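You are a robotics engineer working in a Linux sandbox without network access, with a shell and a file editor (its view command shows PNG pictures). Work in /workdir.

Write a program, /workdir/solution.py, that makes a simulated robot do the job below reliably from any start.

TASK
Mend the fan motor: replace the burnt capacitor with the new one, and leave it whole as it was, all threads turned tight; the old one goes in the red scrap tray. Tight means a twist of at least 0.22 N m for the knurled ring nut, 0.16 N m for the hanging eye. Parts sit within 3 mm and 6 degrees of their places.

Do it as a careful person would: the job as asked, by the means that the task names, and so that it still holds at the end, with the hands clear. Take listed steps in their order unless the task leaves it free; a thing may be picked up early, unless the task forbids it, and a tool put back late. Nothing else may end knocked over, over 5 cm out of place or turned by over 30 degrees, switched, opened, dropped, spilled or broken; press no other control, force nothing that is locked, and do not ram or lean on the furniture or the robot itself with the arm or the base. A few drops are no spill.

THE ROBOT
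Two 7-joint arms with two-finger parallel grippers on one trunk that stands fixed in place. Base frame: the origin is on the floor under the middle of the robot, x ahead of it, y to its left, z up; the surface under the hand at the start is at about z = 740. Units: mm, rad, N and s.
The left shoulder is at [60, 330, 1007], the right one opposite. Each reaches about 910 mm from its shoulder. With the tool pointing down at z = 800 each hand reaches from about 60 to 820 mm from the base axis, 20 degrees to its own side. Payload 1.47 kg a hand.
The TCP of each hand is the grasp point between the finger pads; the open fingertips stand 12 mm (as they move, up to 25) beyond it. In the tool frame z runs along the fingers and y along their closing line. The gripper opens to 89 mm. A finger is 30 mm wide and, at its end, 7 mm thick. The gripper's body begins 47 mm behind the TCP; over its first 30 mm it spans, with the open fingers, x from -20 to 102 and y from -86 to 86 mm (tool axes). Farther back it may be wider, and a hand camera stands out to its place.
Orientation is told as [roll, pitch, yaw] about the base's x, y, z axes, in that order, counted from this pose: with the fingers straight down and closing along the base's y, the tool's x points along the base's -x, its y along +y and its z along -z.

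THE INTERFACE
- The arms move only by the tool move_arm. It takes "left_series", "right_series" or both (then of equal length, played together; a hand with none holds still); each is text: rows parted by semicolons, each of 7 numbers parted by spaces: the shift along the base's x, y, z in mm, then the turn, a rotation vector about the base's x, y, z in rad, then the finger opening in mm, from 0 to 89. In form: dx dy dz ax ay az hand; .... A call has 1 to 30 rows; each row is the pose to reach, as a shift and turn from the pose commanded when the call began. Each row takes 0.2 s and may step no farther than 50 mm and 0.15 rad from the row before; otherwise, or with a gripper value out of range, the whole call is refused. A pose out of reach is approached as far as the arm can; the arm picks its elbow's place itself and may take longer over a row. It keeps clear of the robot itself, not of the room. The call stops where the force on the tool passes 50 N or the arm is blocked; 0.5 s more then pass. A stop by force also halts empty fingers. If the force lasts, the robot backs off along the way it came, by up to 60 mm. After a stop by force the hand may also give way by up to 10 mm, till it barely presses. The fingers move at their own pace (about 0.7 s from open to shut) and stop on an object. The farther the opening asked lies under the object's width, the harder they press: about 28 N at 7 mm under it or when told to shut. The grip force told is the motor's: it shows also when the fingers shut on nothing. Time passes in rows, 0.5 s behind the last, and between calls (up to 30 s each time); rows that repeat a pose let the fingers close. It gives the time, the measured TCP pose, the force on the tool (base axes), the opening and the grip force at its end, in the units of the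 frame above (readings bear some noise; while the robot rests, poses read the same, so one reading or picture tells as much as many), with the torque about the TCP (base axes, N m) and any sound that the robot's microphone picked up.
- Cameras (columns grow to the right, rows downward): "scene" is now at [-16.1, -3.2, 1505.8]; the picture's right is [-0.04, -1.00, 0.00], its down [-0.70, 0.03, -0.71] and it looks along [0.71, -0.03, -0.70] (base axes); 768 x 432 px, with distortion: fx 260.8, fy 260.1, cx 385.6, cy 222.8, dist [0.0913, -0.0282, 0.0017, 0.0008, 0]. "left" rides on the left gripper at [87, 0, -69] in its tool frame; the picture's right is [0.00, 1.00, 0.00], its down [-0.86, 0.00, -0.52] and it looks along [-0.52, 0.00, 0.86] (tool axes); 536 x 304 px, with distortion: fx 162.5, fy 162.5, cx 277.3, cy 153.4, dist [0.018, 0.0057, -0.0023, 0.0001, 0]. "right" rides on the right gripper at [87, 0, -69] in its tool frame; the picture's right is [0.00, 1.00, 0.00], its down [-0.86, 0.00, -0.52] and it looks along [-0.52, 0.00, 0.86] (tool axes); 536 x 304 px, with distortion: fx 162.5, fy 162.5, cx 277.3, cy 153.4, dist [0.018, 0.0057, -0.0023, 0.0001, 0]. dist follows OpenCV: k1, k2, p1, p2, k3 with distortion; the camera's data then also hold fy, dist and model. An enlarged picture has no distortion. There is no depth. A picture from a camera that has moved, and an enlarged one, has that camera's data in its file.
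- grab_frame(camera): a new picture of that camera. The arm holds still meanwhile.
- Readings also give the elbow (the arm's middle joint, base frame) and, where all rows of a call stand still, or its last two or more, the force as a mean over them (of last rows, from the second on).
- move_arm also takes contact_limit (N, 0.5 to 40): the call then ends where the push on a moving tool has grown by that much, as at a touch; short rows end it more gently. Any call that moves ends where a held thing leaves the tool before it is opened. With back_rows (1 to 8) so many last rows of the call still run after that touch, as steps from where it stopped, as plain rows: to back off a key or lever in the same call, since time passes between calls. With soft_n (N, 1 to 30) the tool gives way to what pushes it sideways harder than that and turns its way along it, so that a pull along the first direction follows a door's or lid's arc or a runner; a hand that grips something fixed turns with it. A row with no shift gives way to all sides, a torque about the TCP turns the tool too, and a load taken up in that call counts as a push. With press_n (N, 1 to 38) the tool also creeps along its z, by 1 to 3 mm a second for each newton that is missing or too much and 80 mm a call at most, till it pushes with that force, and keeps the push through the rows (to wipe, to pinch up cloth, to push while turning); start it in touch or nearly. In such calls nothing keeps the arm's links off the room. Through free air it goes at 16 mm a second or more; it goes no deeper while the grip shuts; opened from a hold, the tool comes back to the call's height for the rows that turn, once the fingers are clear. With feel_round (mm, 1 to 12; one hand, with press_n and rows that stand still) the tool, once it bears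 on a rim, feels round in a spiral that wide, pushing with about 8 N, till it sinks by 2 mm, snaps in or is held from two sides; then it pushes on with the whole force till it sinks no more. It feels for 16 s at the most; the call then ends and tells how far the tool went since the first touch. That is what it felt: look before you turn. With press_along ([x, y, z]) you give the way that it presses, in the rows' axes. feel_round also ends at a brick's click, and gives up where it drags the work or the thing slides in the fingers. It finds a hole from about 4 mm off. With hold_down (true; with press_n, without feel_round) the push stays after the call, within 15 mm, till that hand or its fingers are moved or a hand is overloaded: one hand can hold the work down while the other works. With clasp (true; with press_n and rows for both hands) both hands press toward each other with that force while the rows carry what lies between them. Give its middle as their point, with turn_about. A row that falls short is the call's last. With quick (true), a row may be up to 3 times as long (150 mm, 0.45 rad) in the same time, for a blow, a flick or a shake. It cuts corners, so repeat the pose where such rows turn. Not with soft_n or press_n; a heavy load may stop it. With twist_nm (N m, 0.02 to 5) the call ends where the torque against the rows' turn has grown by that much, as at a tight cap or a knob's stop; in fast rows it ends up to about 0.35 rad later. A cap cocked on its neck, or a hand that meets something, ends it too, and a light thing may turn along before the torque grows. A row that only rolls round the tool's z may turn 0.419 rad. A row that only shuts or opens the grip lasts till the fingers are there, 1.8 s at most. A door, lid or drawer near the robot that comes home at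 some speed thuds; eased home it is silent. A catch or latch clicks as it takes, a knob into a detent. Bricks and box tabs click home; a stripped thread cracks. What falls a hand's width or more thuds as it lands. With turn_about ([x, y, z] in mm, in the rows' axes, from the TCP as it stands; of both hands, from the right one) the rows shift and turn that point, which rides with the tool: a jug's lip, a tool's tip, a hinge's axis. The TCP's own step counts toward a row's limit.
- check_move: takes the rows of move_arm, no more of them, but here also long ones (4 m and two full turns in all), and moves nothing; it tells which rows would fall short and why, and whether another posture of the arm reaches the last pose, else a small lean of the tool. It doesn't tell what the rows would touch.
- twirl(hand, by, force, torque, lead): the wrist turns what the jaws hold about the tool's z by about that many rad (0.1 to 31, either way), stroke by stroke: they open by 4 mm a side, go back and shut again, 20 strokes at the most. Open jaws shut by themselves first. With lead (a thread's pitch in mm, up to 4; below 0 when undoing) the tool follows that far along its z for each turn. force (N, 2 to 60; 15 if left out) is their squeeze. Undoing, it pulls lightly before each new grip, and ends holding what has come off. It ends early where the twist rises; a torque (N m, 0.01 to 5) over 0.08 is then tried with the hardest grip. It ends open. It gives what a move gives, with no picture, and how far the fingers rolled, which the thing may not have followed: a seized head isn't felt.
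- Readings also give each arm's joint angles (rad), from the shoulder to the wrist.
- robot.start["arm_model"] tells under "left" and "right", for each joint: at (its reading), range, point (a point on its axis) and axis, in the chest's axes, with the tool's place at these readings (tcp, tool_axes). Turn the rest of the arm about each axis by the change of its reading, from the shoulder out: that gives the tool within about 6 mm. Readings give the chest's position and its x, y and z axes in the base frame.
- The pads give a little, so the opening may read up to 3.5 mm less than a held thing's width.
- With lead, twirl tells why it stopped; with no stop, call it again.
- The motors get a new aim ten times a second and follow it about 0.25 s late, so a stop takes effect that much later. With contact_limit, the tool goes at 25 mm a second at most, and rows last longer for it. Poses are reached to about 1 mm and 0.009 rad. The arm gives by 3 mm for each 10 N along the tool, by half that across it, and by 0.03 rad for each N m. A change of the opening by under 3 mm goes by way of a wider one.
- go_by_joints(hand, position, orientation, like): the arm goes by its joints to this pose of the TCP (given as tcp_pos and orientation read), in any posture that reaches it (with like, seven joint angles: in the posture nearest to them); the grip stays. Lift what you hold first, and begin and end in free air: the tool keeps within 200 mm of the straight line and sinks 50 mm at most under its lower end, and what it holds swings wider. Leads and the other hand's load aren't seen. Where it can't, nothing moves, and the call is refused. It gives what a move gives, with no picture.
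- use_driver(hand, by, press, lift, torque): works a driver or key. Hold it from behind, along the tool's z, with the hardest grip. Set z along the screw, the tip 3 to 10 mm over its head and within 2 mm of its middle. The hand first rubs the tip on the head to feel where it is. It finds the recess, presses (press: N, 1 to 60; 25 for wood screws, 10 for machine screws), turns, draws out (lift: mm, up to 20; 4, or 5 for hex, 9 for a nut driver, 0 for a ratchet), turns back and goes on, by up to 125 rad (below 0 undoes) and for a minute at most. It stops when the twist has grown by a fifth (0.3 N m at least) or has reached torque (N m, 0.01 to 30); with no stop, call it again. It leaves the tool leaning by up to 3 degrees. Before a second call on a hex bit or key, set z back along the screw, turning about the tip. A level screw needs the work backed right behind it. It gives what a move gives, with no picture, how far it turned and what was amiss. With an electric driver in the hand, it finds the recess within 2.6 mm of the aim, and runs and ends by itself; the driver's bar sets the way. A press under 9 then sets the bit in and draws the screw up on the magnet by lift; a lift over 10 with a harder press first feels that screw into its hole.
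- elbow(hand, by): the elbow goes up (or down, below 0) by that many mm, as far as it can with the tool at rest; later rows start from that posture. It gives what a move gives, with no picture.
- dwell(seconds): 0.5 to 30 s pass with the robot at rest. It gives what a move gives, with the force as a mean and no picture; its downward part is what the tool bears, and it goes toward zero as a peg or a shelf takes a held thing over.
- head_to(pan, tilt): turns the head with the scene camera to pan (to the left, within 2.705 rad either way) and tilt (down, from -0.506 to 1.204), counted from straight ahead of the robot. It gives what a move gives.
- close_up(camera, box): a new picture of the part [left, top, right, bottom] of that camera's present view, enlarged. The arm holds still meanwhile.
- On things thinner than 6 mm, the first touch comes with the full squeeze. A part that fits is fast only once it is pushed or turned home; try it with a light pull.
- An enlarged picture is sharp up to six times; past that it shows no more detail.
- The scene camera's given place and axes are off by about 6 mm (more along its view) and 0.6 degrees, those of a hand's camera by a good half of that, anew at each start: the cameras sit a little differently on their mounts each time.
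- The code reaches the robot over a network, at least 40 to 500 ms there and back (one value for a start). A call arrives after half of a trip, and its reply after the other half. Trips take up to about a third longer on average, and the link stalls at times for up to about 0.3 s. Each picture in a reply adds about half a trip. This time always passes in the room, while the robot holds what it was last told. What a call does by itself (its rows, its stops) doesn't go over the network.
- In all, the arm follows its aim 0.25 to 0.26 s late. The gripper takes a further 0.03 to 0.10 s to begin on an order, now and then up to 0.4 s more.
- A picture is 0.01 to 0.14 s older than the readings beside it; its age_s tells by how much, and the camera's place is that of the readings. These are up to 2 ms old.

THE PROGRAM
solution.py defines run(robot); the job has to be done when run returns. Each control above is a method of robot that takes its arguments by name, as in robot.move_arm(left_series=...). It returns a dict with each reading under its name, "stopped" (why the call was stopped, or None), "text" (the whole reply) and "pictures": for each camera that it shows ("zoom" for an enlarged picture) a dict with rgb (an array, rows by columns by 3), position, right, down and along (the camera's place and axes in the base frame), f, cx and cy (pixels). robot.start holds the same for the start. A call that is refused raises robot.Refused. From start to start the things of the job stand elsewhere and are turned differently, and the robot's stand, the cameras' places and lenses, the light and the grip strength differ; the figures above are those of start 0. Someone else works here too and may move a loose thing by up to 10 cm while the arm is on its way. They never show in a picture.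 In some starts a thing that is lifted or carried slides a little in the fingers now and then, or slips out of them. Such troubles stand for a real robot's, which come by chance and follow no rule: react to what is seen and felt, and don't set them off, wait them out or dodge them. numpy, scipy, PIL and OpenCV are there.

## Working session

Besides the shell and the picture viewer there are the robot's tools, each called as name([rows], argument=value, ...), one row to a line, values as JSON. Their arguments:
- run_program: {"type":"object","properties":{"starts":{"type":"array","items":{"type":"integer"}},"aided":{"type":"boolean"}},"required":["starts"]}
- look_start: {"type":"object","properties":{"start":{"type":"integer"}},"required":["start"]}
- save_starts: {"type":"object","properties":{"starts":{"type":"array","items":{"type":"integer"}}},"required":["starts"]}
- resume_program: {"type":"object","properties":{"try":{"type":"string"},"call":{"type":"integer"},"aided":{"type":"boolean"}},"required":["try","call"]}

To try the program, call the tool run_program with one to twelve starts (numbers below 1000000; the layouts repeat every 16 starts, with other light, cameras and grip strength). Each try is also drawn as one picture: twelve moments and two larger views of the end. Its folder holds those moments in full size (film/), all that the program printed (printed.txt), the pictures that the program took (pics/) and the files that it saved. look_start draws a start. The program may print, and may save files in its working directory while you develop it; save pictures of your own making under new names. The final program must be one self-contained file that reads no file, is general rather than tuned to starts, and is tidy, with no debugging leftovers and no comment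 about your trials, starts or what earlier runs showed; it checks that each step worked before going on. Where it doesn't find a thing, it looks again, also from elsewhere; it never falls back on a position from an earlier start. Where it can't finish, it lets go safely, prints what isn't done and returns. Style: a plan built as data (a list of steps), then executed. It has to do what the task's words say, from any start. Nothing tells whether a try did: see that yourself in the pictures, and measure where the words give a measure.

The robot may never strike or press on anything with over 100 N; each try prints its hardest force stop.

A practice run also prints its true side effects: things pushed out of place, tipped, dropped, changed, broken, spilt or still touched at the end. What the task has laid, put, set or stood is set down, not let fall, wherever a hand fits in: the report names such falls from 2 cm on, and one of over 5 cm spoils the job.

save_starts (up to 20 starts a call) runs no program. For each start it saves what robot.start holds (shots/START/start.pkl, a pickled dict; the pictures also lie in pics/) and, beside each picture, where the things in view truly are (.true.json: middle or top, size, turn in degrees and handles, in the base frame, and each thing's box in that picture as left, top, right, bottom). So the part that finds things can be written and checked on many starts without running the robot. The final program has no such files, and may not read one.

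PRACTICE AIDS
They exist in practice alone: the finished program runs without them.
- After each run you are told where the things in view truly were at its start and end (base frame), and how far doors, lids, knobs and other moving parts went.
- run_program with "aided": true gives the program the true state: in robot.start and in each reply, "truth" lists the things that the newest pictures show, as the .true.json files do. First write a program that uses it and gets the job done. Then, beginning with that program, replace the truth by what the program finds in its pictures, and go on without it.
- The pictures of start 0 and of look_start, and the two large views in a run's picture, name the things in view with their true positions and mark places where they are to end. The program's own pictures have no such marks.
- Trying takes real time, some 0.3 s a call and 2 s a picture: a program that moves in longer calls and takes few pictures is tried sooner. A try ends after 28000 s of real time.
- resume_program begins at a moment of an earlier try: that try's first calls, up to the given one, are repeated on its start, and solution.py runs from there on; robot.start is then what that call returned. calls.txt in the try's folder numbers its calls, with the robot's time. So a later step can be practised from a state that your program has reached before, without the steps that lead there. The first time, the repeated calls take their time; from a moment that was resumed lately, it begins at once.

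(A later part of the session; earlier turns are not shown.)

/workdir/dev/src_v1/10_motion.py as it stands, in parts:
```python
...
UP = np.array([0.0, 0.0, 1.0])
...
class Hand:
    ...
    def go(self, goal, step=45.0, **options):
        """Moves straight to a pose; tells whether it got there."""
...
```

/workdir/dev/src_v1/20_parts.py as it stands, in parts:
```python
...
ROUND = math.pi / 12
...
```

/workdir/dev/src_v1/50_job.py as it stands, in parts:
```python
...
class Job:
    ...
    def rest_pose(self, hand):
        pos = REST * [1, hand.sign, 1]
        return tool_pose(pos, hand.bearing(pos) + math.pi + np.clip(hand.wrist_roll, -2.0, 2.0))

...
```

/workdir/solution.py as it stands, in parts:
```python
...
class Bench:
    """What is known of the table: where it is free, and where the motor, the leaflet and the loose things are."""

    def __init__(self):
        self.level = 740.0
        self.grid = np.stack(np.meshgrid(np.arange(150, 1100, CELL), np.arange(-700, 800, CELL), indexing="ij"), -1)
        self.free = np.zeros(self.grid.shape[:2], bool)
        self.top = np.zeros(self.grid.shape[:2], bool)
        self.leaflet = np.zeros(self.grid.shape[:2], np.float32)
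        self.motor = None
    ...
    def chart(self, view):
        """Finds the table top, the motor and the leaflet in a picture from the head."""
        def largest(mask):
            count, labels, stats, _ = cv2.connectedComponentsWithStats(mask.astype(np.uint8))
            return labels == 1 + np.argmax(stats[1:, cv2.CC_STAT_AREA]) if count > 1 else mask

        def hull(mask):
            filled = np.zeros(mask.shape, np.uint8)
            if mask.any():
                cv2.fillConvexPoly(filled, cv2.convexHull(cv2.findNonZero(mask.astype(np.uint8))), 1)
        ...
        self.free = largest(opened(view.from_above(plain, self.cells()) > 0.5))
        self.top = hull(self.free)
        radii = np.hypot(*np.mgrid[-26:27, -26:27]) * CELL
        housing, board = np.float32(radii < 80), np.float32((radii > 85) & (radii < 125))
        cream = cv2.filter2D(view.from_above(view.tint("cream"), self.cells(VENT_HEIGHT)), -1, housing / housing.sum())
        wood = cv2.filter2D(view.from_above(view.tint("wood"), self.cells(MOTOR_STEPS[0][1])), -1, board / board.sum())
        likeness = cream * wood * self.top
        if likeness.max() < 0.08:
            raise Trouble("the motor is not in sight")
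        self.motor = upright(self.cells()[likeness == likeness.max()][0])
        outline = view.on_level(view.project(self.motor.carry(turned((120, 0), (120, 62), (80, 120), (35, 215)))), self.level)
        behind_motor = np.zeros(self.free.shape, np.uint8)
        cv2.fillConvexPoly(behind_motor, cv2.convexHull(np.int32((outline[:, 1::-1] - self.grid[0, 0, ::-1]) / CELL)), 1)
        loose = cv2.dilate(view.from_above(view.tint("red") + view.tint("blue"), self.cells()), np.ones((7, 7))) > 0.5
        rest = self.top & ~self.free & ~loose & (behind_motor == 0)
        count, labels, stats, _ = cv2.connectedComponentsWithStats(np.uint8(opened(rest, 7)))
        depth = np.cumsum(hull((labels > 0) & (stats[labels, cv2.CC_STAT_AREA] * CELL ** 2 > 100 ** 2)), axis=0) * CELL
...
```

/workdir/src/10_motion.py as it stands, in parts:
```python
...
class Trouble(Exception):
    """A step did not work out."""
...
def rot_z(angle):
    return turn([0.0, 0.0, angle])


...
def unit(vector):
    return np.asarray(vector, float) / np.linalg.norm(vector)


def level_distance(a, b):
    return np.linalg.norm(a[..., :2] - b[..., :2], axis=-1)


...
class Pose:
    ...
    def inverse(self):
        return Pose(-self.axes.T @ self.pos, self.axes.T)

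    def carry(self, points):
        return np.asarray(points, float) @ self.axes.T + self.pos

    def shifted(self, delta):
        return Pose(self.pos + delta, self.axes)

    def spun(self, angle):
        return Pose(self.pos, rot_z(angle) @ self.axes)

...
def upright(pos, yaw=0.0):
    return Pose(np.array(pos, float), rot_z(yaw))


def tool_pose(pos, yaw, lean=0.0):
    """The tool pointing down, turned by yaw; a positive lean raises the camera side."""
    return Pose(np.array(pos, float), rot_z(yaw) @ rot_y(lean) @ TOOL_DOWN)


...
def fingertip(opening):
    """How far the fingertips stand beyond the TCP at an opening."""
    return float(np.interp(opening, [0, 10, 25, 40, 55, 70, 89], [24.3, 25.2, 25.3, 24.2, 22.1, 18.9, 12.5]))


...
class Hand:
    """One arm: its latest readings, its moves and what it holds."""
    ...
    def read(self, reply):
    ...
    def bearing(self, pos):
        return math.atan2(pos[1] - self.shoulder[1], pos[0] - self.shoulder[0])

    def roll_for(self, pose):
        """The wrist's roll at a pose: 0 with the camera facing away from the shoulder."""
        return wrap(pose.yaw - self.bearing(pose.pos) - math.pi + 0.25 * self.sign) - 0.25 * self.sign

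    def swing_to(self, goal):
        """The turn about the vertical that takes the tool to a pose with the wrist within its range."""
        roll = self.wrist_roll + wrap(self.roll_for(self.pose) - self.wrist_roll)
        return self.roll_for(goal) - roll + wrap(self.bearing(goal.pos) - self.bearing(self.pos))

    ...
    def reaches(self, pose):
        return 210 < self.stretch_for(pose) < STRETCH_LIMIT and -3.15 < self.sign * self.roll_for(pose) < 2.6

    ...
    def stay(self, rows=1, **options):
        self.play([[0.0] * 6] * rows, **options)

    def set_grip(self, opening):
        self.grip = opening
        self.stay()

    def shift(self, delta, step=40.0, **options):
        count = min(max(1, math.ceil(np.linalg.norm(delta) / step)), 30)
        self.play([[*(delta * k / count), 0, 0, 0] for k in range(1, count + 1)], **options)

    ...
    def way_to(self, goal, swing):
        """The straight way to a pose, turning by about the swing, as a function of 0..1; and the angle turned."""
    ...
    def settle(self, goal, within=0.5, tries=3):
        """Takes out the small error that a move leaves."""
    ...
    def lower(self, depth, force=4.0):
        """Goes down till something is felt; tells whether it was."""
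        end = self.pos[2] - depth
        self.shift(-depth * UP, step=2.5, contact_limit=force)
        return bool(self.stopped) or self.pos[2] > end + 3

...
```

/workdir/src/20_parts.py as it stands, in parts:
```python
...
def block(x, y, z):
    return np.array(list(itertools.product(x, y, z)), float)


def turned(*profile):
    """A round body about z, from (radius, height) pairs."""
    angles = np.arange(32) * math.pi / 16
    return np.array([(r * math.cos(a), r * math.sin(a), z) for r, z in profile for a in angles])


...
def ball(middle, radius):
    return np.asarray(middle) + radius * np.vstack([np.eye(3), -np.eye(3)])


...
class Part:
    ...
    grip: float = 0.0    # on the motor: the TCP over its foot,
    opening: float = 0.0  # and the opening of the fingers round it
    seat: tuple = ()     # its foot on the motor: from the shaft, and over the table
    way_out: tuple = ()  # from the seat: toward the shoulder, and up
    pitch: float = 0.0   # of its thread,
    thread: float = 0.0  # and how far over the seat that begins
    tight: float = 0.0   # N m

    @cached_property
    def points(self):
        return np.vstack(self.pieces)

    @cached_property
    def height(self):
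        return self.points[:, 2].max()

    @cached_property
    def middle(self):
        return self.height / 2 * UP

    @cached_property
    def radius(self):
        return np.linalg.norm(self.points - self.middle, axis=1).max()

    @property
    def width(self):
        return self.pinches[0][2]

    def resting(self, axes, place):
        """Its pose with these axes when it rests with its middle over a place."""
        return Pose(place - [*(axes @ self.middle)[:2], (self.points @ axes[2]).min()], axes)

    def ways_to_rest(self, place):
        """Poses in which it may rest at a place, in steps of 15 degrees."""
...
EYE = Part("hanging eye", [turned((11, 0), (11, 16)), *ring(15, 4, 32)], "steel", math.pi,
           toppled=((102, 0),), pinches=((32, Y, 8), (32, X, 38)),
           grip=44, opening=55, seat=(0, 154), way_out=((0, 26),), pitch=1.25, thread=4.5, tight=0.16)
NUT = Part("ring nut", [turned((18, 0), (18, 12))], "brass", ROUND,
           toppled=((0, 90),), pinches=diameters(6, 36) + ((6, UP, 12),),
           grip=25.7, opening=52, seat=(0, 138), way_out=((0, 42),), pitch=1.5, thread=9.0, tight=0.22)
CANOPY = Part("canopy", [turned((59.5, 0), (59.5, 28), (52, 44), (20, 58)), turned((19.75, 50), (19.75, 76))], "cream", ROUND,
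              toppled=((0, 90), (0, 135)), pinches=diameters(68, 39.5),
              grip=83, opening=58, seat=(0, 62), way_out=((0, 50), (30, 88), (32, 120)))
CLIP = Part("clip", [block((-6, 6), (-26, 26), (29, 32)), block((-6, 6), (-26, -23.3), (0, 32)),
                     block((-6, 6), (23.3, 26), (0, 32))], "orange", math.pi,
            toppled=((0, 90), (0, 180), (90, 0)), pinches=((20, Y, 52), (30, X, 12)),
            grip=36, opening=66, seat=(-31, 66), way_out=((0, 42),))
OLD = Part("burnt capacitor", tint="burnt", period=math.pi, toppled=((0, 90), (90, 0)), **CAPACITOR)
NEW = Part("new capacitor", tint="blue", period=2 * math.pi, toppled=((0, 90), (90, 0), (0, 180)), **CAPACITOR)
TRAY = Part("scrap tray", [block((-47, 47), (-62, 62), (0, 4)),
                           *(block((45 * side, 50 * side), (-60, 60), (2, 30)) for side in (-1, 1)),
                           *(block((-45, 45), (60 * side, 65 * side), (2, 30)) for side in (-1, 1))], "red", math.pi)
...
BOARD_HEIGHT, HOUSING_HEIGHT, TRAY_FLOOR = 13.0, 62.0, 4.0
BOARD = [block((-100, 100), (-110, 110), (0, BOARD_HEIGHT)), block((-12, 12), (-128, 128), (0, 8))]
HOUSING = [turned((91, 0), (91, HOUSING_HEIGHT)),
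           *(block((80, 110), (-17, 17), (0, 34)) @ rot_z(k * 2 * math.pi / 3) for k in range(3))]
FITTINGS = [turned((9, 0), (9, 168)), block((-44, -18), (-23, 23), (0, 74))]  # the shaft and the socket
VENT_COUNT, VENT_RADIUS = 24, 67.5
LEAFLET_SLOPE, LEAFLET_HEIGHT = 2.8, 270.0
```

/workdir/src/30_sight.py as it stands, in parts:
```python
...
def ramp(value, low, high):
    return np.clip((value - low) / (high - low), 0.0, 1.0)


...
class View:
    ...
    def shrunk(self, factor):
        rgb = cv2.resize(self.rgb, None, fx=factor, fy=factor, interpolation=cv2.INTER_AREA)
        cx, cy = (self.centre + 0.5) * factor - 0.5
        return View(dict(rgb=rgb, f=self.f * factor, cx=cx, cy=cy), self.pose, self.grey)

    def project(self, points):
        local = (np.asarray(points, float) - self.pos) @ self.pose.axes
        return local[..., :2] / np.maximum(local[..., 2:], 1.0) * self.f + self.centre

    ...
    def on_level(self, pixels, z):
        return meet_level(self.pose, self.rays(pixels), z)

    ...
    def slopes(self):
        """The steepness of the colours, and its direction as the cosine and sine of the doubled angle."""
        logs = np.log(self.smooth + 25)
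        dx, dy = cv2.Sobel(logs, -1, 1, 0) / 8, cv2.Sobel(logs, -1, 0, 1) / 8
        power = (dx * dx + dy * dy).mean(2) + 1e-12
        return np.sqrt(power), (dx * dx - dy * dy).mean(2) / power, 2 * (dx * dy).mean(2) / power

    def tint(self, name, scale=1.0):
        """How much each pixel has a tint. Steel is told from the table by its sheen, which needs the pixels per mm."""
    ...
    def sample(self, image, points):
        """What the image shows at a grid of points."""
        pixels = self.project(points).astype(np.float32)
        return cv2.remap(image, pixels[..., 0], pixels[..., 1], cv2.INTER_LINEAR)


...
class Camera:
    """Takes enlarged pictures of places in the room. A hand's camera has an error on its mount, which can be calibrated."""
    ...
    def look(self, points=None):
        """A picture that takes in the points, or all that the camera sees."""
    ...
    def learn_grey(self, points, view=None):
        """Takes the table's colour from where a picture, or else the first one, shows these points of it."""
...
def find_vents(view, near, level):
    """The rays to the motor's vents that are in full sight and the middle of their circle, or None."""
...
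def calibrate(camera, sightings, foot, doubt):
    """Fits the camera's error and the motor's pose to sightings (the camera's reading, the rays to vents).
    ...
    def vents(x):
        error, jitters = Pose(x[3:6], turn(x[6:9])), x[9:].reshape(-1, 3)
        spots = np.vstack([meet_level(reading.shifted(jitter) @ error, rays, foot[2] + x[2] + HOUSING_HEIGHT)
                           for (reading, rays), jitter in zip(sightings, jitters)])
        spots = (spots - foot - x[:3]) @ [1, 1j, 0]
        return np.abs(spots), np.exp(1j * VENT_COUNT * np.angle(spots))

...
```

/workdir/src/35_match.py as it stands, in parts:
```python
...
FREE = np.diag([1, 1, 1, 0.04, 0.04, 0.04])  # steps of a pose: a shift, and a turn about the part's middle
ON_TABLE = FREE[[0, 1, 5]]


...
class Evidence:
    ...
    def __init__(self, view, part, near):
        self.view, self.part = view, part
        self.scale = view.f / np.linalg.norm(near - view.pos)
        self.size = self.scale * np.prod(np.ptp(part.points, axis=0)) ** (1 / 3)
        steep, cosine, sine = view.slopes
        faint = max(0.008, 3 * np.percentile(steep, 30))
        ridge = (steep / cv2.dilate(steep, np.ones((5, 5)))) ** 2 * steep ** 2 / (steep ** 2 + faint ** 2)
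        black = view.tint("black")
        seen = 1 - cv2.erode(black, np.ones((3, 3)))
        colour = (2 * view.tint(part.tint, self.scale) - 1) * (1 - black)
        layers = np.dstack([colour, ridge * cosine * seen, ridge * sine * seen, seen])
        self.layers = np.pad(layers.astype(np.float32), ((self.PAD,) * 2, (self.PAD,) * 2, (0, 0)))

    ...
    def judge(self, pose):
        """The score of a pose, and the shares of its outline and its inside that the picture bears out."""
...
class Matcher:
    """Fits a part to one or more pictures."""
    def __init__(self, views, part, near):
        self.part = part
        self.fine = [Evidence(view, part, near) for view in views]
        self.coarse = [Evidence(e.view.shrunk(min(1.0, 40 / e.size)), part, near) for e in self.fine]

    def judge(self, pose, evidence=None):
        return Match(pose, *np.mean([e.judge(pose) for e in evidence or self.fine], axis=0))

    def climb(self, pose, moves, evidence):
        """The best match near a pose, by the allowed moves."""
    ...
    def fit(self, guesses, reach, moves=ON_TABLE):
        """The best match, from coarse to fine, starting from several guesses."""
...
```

```bash
cd /workdir && rm src/50_job.py && cat > src/40_bench.py <<'E'


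# ---------------------------------------------------------------- the bench

CELL = 4.0
GRID = np.stack(np.meshgrid(np.arange(100, 1200, CELL), np.arange(-760, 860, CELL), indexing="ij"), -1)


def cell_of(points):
    index = np.clip(np.round((points[..., :2] - GRID[0, 0]) / CELL), 0, np.array(GRID.shape[:2]) - 1).astype(int)
    return index[..., 0], index[..., 1]


def relief(pieces):
    """A chart of the tops of convex pieces."""
    chart = np.zeros(GRID.shape[:2], np.float32)
    for piece in sorted(pieces, key=lambda piece: piece[:, 2].max()):
        corners = np.int32((piece[:, 1::-1] - GRID[0, 0, ::-1]) / CELL * 16)
        cv2.fillConvexPoly(chart, cv2.convexHull(corners), float(piece[:, 2].max()), shift=4)
    return chart


def disc(radius):
    return cv2.getStructuringElement(cv2.MORPH_ELLIPSE, (2 * round(radius / CELL) + 1,) * 2)


def widened(chart, margin):
    return cv2.dilate(np.float32(chart), disc(margin))


def patches(mask, narrowest):
    """The connected patches of a mask without its narrow parts: for each cell, the area of its patch."""
    _, labels, stats, _ = cv2.connectedComponentsWithStats(cv2.morphologyEx(np.uint8(mask), cv2.MORPH_OPEN, disc(narrowest / 2)))
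    return (labels > 0) * stats[labels, cv2.CC_STAT_AREA] * CELL ** 2


def hull(mask):
    return relief([np.c_[GRID[mask], np.ones(mask.sum())]] if mask.any() else []) > 0


def overlap(terrain, points):
    """How far a cloud of points (or each of several) must rise to be clear of a terrain."""
    return (terrain[cell_of(points)] - points[..., 2]).max(-1)


class Bench:
    """What is known of the table: where it is free, and where the motor, the leaflet and the loose things are."""

    def __init__(self):
        self.level = 740.0
        self.free = self.top = np.zeros(GRID.shape[:2], bool)
        self.leaflet = np.zeros(GRID.shape[:2], np.float32)
        self.motor = None
        self.poses = {}  # of the parts that rest somewhere
        self.lost = {}   # the parts to be looked for, each with the point where to look first

    def cells(self, height=0.0):
        return np.dstack([GRID, np.full(GRID.shape[:2], self.level + height)])

    def chart(self, view):
        """Finds the table top, the motor and the leaflet in a picture from the head."""
        areas = patches(view.sample(view.tint("grey") * (view.slopes[0] < 0.025), self.cells()) > 0.5, 12)
        self.free = areas >= max(areas.max(), 1)
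        self.top = hull(self.free)
        radii = np.hypot(*np.mgrid[-32:33, -32:33]) * CELL
        housing, board = np.float32(radii < 80), np.float32((radii > 85) & (radii < 125))
        cream = cv2.filter2D(view.sample(view.tint("cream"), self.cells(HOUSING_HEIGHT)), -1, housing / housing.sum())
        wood = cv2.filter2D(view.sample(view.tint("wood"), self.cells(BOARD_HEIGHT)), -1, board / board.sum())
        likeness = cream * wood * self.top
        if likeness.max() < 0.08:
            raise Trouble("the motor is not in sight")
        self.place_motor(upright(self.cells()[likeness == likeness.max()][0]))
        outline = self.motor.carry(turned((120, 0), (120, 62), (80, 120), (35, 215)))
        behind_motor = relief([view.on_level(view.project(outline), self.level)]) > 0
        loose = widened(view.sample(view.tint("red") + view.tint("blue"), self.cells()), 16) > 0.5
        behind_leaflet = hull(patches(self.top & ~self.free & ~loose & ~behind_motor, 35) > 100 ** 2)
        self.leaflet = widened(np.minimum(LEAFLET_SLOPE * CELL * np.cumsum(behind_leaflet, axis=0), LEAFLET_HEIGHT), 8)

    def place_motor(self, pose, parts=(EYE, NUT, CANOPY, CLIP, OLD)):
        self.motor, self.level = pose, pose.pos[2]
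        self.poses.update({part: self.seat(part) for part in parts})

    def lose(self, part, pose=None):
        """Notes that a part is no longer where it was thought to be."""
        self.lost[part] = self.poses.pop(part, pose).carry(part.middle)

    def seat(self, part):
        return self.motor @ upright([part.seat[0], 0.0, part.seat[1]])

    def on_seat(self, part):
        """Whether a part stands in its place on the motor, be it home or loose."""
        local = self.seat(part).inverse() @ self.poses.get(part, upright([0, 0, 0]))
        return np.hypot(*local.pos[:2]) < 6 and -4 < local.pos[2] < 22 and local.axes[2, 2] > 0.96

    def in_tray(self, part):
        return part in self.poses and (np.abs((self.poses[TRAY].inverse() @ self.poses[part]).carry(part.middle)) < [45, 60, 30]).all()

    def terrain(self, margin, skip=()):
        """A chart of the heights of all that stands on the table, widened by a margin."""
        pieces = [self.motor.carry(piece) for piece in BOARD + HOUSING + FITTINGS]
        pieces += [pose.carry(piece) for part, pose in self.poses.items() if part not in skip for piece in part.pieces]
        return widened(np.maximum(relief(pieces), self.level + self.leaflet), margin)

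    def airspace(self):
        """The heights that a travelling hand stays above. A lost part may be anywhere."""
        unseen = max((2 * part.radius if part.toppled else part.height for part in self.lost), default=0.0)
        return np.maximum(self.terrain(14), self.level + unseen) + 20

    def spots(self, room):
        """Places on the table that are far enough from its edge and from all that stands on it."""
        free = self.free & (self.terrain(0) < self.level + 1)
        return self.cells()[::4, ::4][cv2.distanceTransform(np.uint8(free), cv2.DIST_L2, 5)[::4, ::4] * CELL > room]

    def supports(self, part, place):
        """The heights of what a part may rest on near a place."""
        near = level_distance(GRID, place) < part.radius + 15
        heights, counts = np.unique(self.terrain(0, [part])[near].round(1), return_counts=True)
        heights = list(heights[(counts > 0.12 * near.sum()) | (heights < self.level + 1)])
        if part is TRAY:
            return [self.level]
        if level_distance(self.seat(part).pos, place) < 30:
            heights += [self.seat(part).pos[2], self.seat(part).pos[2] + 7]
        return heights

    def sightings(self, view, part):
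        """Places where a picture shows a part's colour: first on the open table, then on the motor and in the tray."""
        view = view.shrunk(min(1.0, 0.6 * (view.pos[2] - self.level) / view.f))
        ground = view.on_level(np.dstack(np.mgrid[:view.rgb.shape[0], :view.rgb.shape[1]][::-1]), self.level)
        terrain, points = self.terrain(12), ground.copy()
        for z in np.arange(self.level + 4, min(view.pos[2] - 20, terrain.max()), 8):
            higher = view.pos + (ground - view.pos) * (view.pos[2] - z) / (view.pos[2] - self.level)
            hit = terrain[cell_of(higher)] >= z
            points[hit] = higher[hit]
        cells = cell_of(points)
        covered = terrain > self.terrain(12, [other for other in self.poses if other is not TRAY])
        known = (covered | (widened(self.leaflet, 12) > 0) | ~self.top)[cells]
        distances = np.linalg.norm(points - view.pos, axis=-1)
        share = ramp(view.tint(part.tint, view.f / np.median(distances)), 0.4, 0.7) * ~known
        areas = share * (distances / view.f) ** 2 * (((points - view.pos) @ view.pose.axes[:, 2]) / distances) ** 3
        places = []
        for zone in (points[..., 2] < self.level + 1, points[..., 2] >= self.level + 1):
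            chart = np.zeros(GRID.shape[:2], np.float32)
            np.add.at(chart, cells, areas * zone)
            for _ in range(3):
                mass = cv2.filter2D(chart, -1, np.float32(disc(1.2 * part.radius)))
                if mass.max() < 0.2 * part.size ** 2:
                    break
                peak = GRID[mass == mass.max()][0]
                near = zone & (level_distance(points, peak) < 1.2 * part.radius + CELL)
                place = np.average(points[near], axis=0, weights=areas[near])
                places.append(view.on_level(view.project(place), place[2] + part.height / 2))
                chart[level_distance(GRID, peak) < 2 * part.radius] = 0
        return places
E
cat > src/50_mover.py <<'E'


# ---------------------------------------------------------------- getting about

def upper_corners(values):
    """The indices of the corners of the upper hull of evenly spaced values."""
    corners = []
    for k, value in enumerate(values):
        while len(corners) > 1:
            a, b = corners[-2:]
            if values[b] > values[a] + (value - values[a]) * (b - a) / (k - a) + 1:
                break
            corners.pop()
        corners.append(k)
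    return corners


class Mover:
    """Takes the hands about over the bench, one at a time."""

    def __init__(self, robot):
        self.robot = robot
        self.hands = self.left, self.right = Hand(robot, "left"), Hand(robot, "right")
        self.bench = Bench()
        self.working = None

    def rest(self):
        """Takes the working hand up and aside."""
        if self.working:
            self.travel(self.working, self.working.rest_pose())
            self.working = None

    def travel(self, hand, goal):
        """Takes a hand to a pose, over whatever stands in the way. Close to things it comes down gently."""
        if self.working is not hand:
            self.rest()
            self.working = hand
        swing, outline = hand.swing_to(goal), hand.outline()
        way, _ = hand.way_to(goal, swing)
        shares = np.linspace(0, 1, 41)
        lifts = np.maximum(overlap(self.bench.airspace(), np.array([way(t).carry(outline) for t in shares])), 0)
        corners = upper_corners(lifts)
        for before, k in zip([0] + corners, corners):
            if k or lifts[0] > 3:
                hand.go(way(shares[k]).shifted(lifts[k] * UP), swing * (shares[k] - shares[before]))
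                if hand.stopped:
                    hand.stay(4)
                    raise Trouble(f"the {hand.side} hand was stopped on its way")
        if lifts[-1] > 1:
            hand.go(goal, step=5, contact_limit=8)
        if np.linalg.norm(goal.pos - hand.pos) > 12:
            raise Trouble(f"the {hand.side} hand did not get to its goal")

    def come_down(self, hand, tool, height, part):
        """Brings the open fingers down round a part from a height over their place."""
        above = tool.shifted(height * UP)
        self.travel(hand, above)
        hand.settle(above)
        if not hand.go(tool, step=5, contact_limit=8) and hand.pos[2] > tool.pos[2] + 2:
            self.bench.lose(part)
            hand.go(above, step=10)
            raise Trouble(f"the fingers met something at the {part.name}")
        hand.settle(tool)

    def touch_top(self, part, reach, force=4.0):
        """Feels for a part on its seat with the fingertips and presses on it; tells how far it stands over the seat."""
        hand = self.left
        opening = 0.0 if part is EYE else 8.0 if part.seat[0] else 22.0
        seat = self.bench.seat(part)
        top = seat.pos + (part.height + fingertip(opening)) * UP
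        if level_distance(hand.pos, top) < 5 and hand.pose.axes[2, 2] < -0.999:
            above = tool_pose(top + reach * UP, hand.pose.yaw)
            hand.go(above, step=15)
        else:
            above = tool_pose(top + reach * UP, seat.yaw + 0.7)
            self.travel(hand, above)
        hand.set_grip(opening)
        hand.settle(above, within=1.0)
        excess = -math.inf
        if hand.lower(reach + (10 if part is EYE else 4)):
            hand.stay(6, press_n=force)
            excess = hand.pos[2] - top[2]
        hand.shift(20 * UP, step=10)
        return excess
E
cat > src/55_finder.py <<'E'


# ---------------------------------------------------------------- finding things

class Finder(Mover):
    """Keeps the bench up to date from the cameras and by touch."""

    def __init__(self, robot):
        super().__init__(robot)
        self.head = Camera(robot)
        self.cameras = {hand: Camera(robot, hand) for hand in self.hands}

    def overview(self):
        self.rest()
        return self.head.look(block((260, 1050), (-480, 620), (self.bench.level,)))

    def survey(self):
        """Takes the arms out of the head's view and charts the table."""
        bench = self.bench
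        for hand in self.hands:
            hand.grip = 89.0
            if not hand.go(hand.rest_pose(), hand.swing_to(hand.rest_pose())):
                raise Trouble(f"the {hand.side} hand did not get out of the way")
        self.robot.head_to(pan=0.0, tilt=0.8)
        self.head.look()
        view = self.overview()
        self.head.learn_grey(bench.cells()[40:175:4, 90:290:4].reshape(-1, 3), view)
        bench.chart(view)
        for camera in self.cameras.values():
            camera.learn_grey(bench.spots(20))
        for part in (NEW, TRAY):
            bench.lost[part] = next(iter(bench.sightings(view, part)), bench.motor.pos)

    def measure_motor(self):
        """Looks at the motor's vents from all sides and touches its top; this also calibrates the left camera."""
        hand, camera, bench = self.left, self.cameras[self.left], self.bench
        hand.grip = 89.0
        sightings = []
        for roll, lean in ((2.4, 0.0), (1.6, 0.3), (0.8, 0.0), (0.0, 0.4), (-0.8, 0.0), (-1.6, -0.3), (-2.4, 0.0)):
            foot = bench.motor.pos
            inward = unit((hand.shoulder - foot) * [1, 1, 0])
            tool = tool_pose(foot + 240 * UP + 45 * inward, hand.bearing(foot) + math.pi + roll, lean)
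            self.travel(hand, tool.shifted(-tool.axes[:, 2] * [120, 120, 0]))
            view = camera.look(turned((95 if sightings else 130, HOUSING_HEIGHT)) + foot)
            if vents := find_vents(view, foot, bench.level + HOUSING_HEIGHT):
                sightings.append((camera.reading, vents[0]))
                bench.place_motor(upright([*vents[1], bench.level]))
        if len(sightings) < 5:
            raise Trouble("the motor's vents are not in sight")
        bench.place_motor(calibrate(camera, sightings, bench.motor.pos, 10.0))
        excess = self.touch_top(EYE, 15)
        if not abs(excess) < 8:
            raise Trouble("the top of the motor is not where it was seen")
        bench.place_motor(calibrate(camera, sightings, bench.motor.pos + excess * UP, 0.1))

    # ------------------------------------------------------------ looking closely

    def viewpoint(self, hand, target, distance, yaw, part=None):
        """A pose near a yaw from which a hand's camera sees a point from at least a distance, or None."""
        mount, outline = self.cameras[hand].mount, hand.outline()
        airspace, terrain = self.bench.airspace(), self.bench.terrain(0, [part])
        choices = itertools.product((0, 30, 60, 100, 150), (0.0, 0.3, 0.55, -0.25), SWINGS)
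        for farther, lean, swing in sorted(choices, key=lambda c: c[0] / 150 + abs(c[1]) + abs(c[2])):
            tool = tool_pose([0, 0, 0], yaw + swing, lean)
            tool = tool.shifted(target - (tool @ mount).carry((distance + farther) * UP))
            sight = np.linspace(target, (tool @ mount).pos, 40)[6:]
            if hand.reaches(tool) and overlap(airspace, tool.carry(outline)) < 0 and overlap(terrain, sight) < 0:
                return tool
        return None

    def look_at(self, part, place, hands, yaw=None):
        """Close pictures of a place, or None. The calibrated left camera takes two, a quarter turn apart."""
        distance = 140 + 1.2 * part.radius
        for hand in hands:
            if not hand.load:
                hand.grip = 89.0
            if tool := self.viewpoint(hand, place, distance, hand.pose.yaw if yaw is None else yaw, part):
                tools, views = [tool], []
                if hand is self.left:
                    tools.insert(0, self.viewpoint(hand, place, distance, tool.yaw - math.copysign(1.6, hand.roll_for(tool)), part))
                for tool in tools:
                    self.travel(hand, tool)
                    views.append(self.cameras[hand].look(ball(place, part.radius + 28)))
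                return Matcher(views[::-1], part, place)
        return None

    def inspect(self, part, place, hands=None, yaw=None):
        """Looks closely for a part near a place and notes how it rests; tells whether it is there."""
        for _ in range(3):
            matcher = self.look_at(part, place, hands or self.hands, yaw)
            if not matcher:
                return False
            match = matcher.fit_resting([[*place[:2], height] for height in self.bench.supports(part, place)])
            if not match.good:
                return False
            before, place = place, match.pose.carry(part.middle)
            self.bench.poses[part] = match.pose
            self.bench.lost.pop(part, None)
            if level_distance(before, place) < 20:
                break
        return True

    def confirm(self, part, hand, yaw=None):
        """Looks whether a part is still in its place, and for it if not; tells whether it was."""
        before = self.bench.poses[part]
        if not self.inspect(part, before.carry(part.middle), [hand], yaw):
            self.bench.lose(part)
            self.search(part)
            return False
        return level_distance(self.bench.poses[part].pos, before.pos) < 20

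    def see_eye(self):
        """Finds which way the eye's ring stands on the shaft."""
        pose = self.bench.poses[EYE]
        matcher = self.look_at(EYE, pose.carry(EYE.middle), [self.left], self.bench.motor.yaw + 0.7)
        match = matcher and matcher.fit([pose.spun(k * ROUND) for k in range(12)], 0, SPIN)
        if not match or match.outline < 0.3:
            raise Trouble("the hanging eye is not to be made out")
        self.bench.poses[EYE] = match.pose

    def see_socket(self):
        """Finds on which side of the shaft the clip sits."""
        bench = self.bench
        matcher = self.look_at(CANOPY, bench.seat(CANOPY).carry(25 * UP), [self.left], bench.motor.yaw)
        if not matcher:
            raise Trouble("no hand can look at the socket")
        matcher = Matcher(matcher.views, CLIP, bench.seat(CLIP).pos)
        motors = [bench.motor.spun(k * 2 * math.pi / VENT_COUNT) for k in range(VENT_COUNT)]
        matches = [matcher.judge(motor @ bench.motor.inverse() @ bench.seat(CLIP)) for motor in motors]
        best = np.argmax([match.score for match in matches])
        if matches[best].fill < 0.4:
            raise Trouble("the clip is not to be made out")
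        bench.place_motor(motors[best], (CLIP, OLD))

    # ------------------------------------------------------------ searching

    def look_round(self, place):
        """A wide picture of the table round a place, or None."""
        for hand in self.hands:
            if tool := self.viewpoint(hand, np.array([*place[:2], self.bench.level + 70]), 230, hand.pose.yaw):
                self.travel(hand, tool)
                return self.cameras[hand].look()
        return None

    def outlooks(self, place):
        """Pictures of the table: round a place, from the head, and from all sides of the motor."""
        yield self.look_round(place)
        yield self.overview()
        for k in range(6):
            yield self.look_round(self.bench.motor.carry(rot_z(k * math.pi / 3) @ [-170, 0, 0]))

    def search(self, part):
        """Finds a lost part."""
        bench = self.bench
        if part not in bench.lost:
            return
        place = bench.lost[part]
        if part in (EYE, NUT, CANOPY) and level_distance(place, bench.motor.pos) < 70:
            excess = self.touch_top(part, 45)
            if -3 < excess < 20:
                bench.poses[part] = bench.seat(part).shifted(excess * UP)
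                del bench.lost[part]
                return
        if self.inspect(part, np.array([*place[:2], min(bench.supports(part, place))]) + part.middle):
            return
        tried = []
        for view in filter(None, self.outlooks(place)):
            for sighting in bench.sightings(view, part):
                if all(level_distance(sighting, other) > 15 for other in tried):
                    tried.append(sighting)
                    if self.inspect(part, sighting):
                        return
        raise Trouble(f"the {part.name} is nowhere to be seen")
E
python3 - <<'E'
p='/workdir/src/35_match.py'; s=open(p).read()
s=s.replace("ON_TABLE = FREE[[0, 1, 5]]\n","ON_TABLE, SPIN = FREE[[0, 1, 5]], FREE[[5]]\n")
s=s.replace("self.size = self.scale * np.prod(np.ptp(part.points, axis=0)) ** (1 / 3)","self.size = self.scale * part.size")
s=s.replace('''        self.part = part
        self.fine''','''        self.views, self.part = views, part
        self.fine''')
s+='''
    def fit_resting(self, places):
        """The best match of the part resting near one of the places: upright, toppled, or else leaning on something."""
        guesses = [pose for place in places for pose in self.part.ways_to_rest(np.array(place))]
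        match = self.fit([pose for pose in guesses if pose.axes[2, 2] > 0.99], 35)
        if self.part.toppled:
            toppled = self.fit([pose for pose in guesses if pose.axes[2, 2] <= 0.99], 35)
            match = toppled if toppled.score > match.score + 0.1 * abs(match.score) else match
            if len(self.views) > 1 and len(places) > 1:
                leaning = self.climb(match.pose, FREE, self.fine)
                match = leaning if leaning.score > match.score + 0.2 * abs(match.score) else match
        return match
'''
open(p,'w').write(s)
p='/workdir/src/20_parts.py'; s=open(p).read()
s=s.replace('''    @property
    def width(self):''','''    @cached_property
    def size(self):
        return np.prod(np.ptp(self.points, axis=0)) ** (1 / 3)

    @property
    def width(self):''')
open(p,'w').write(s)
E
```

```text
(no output)
```

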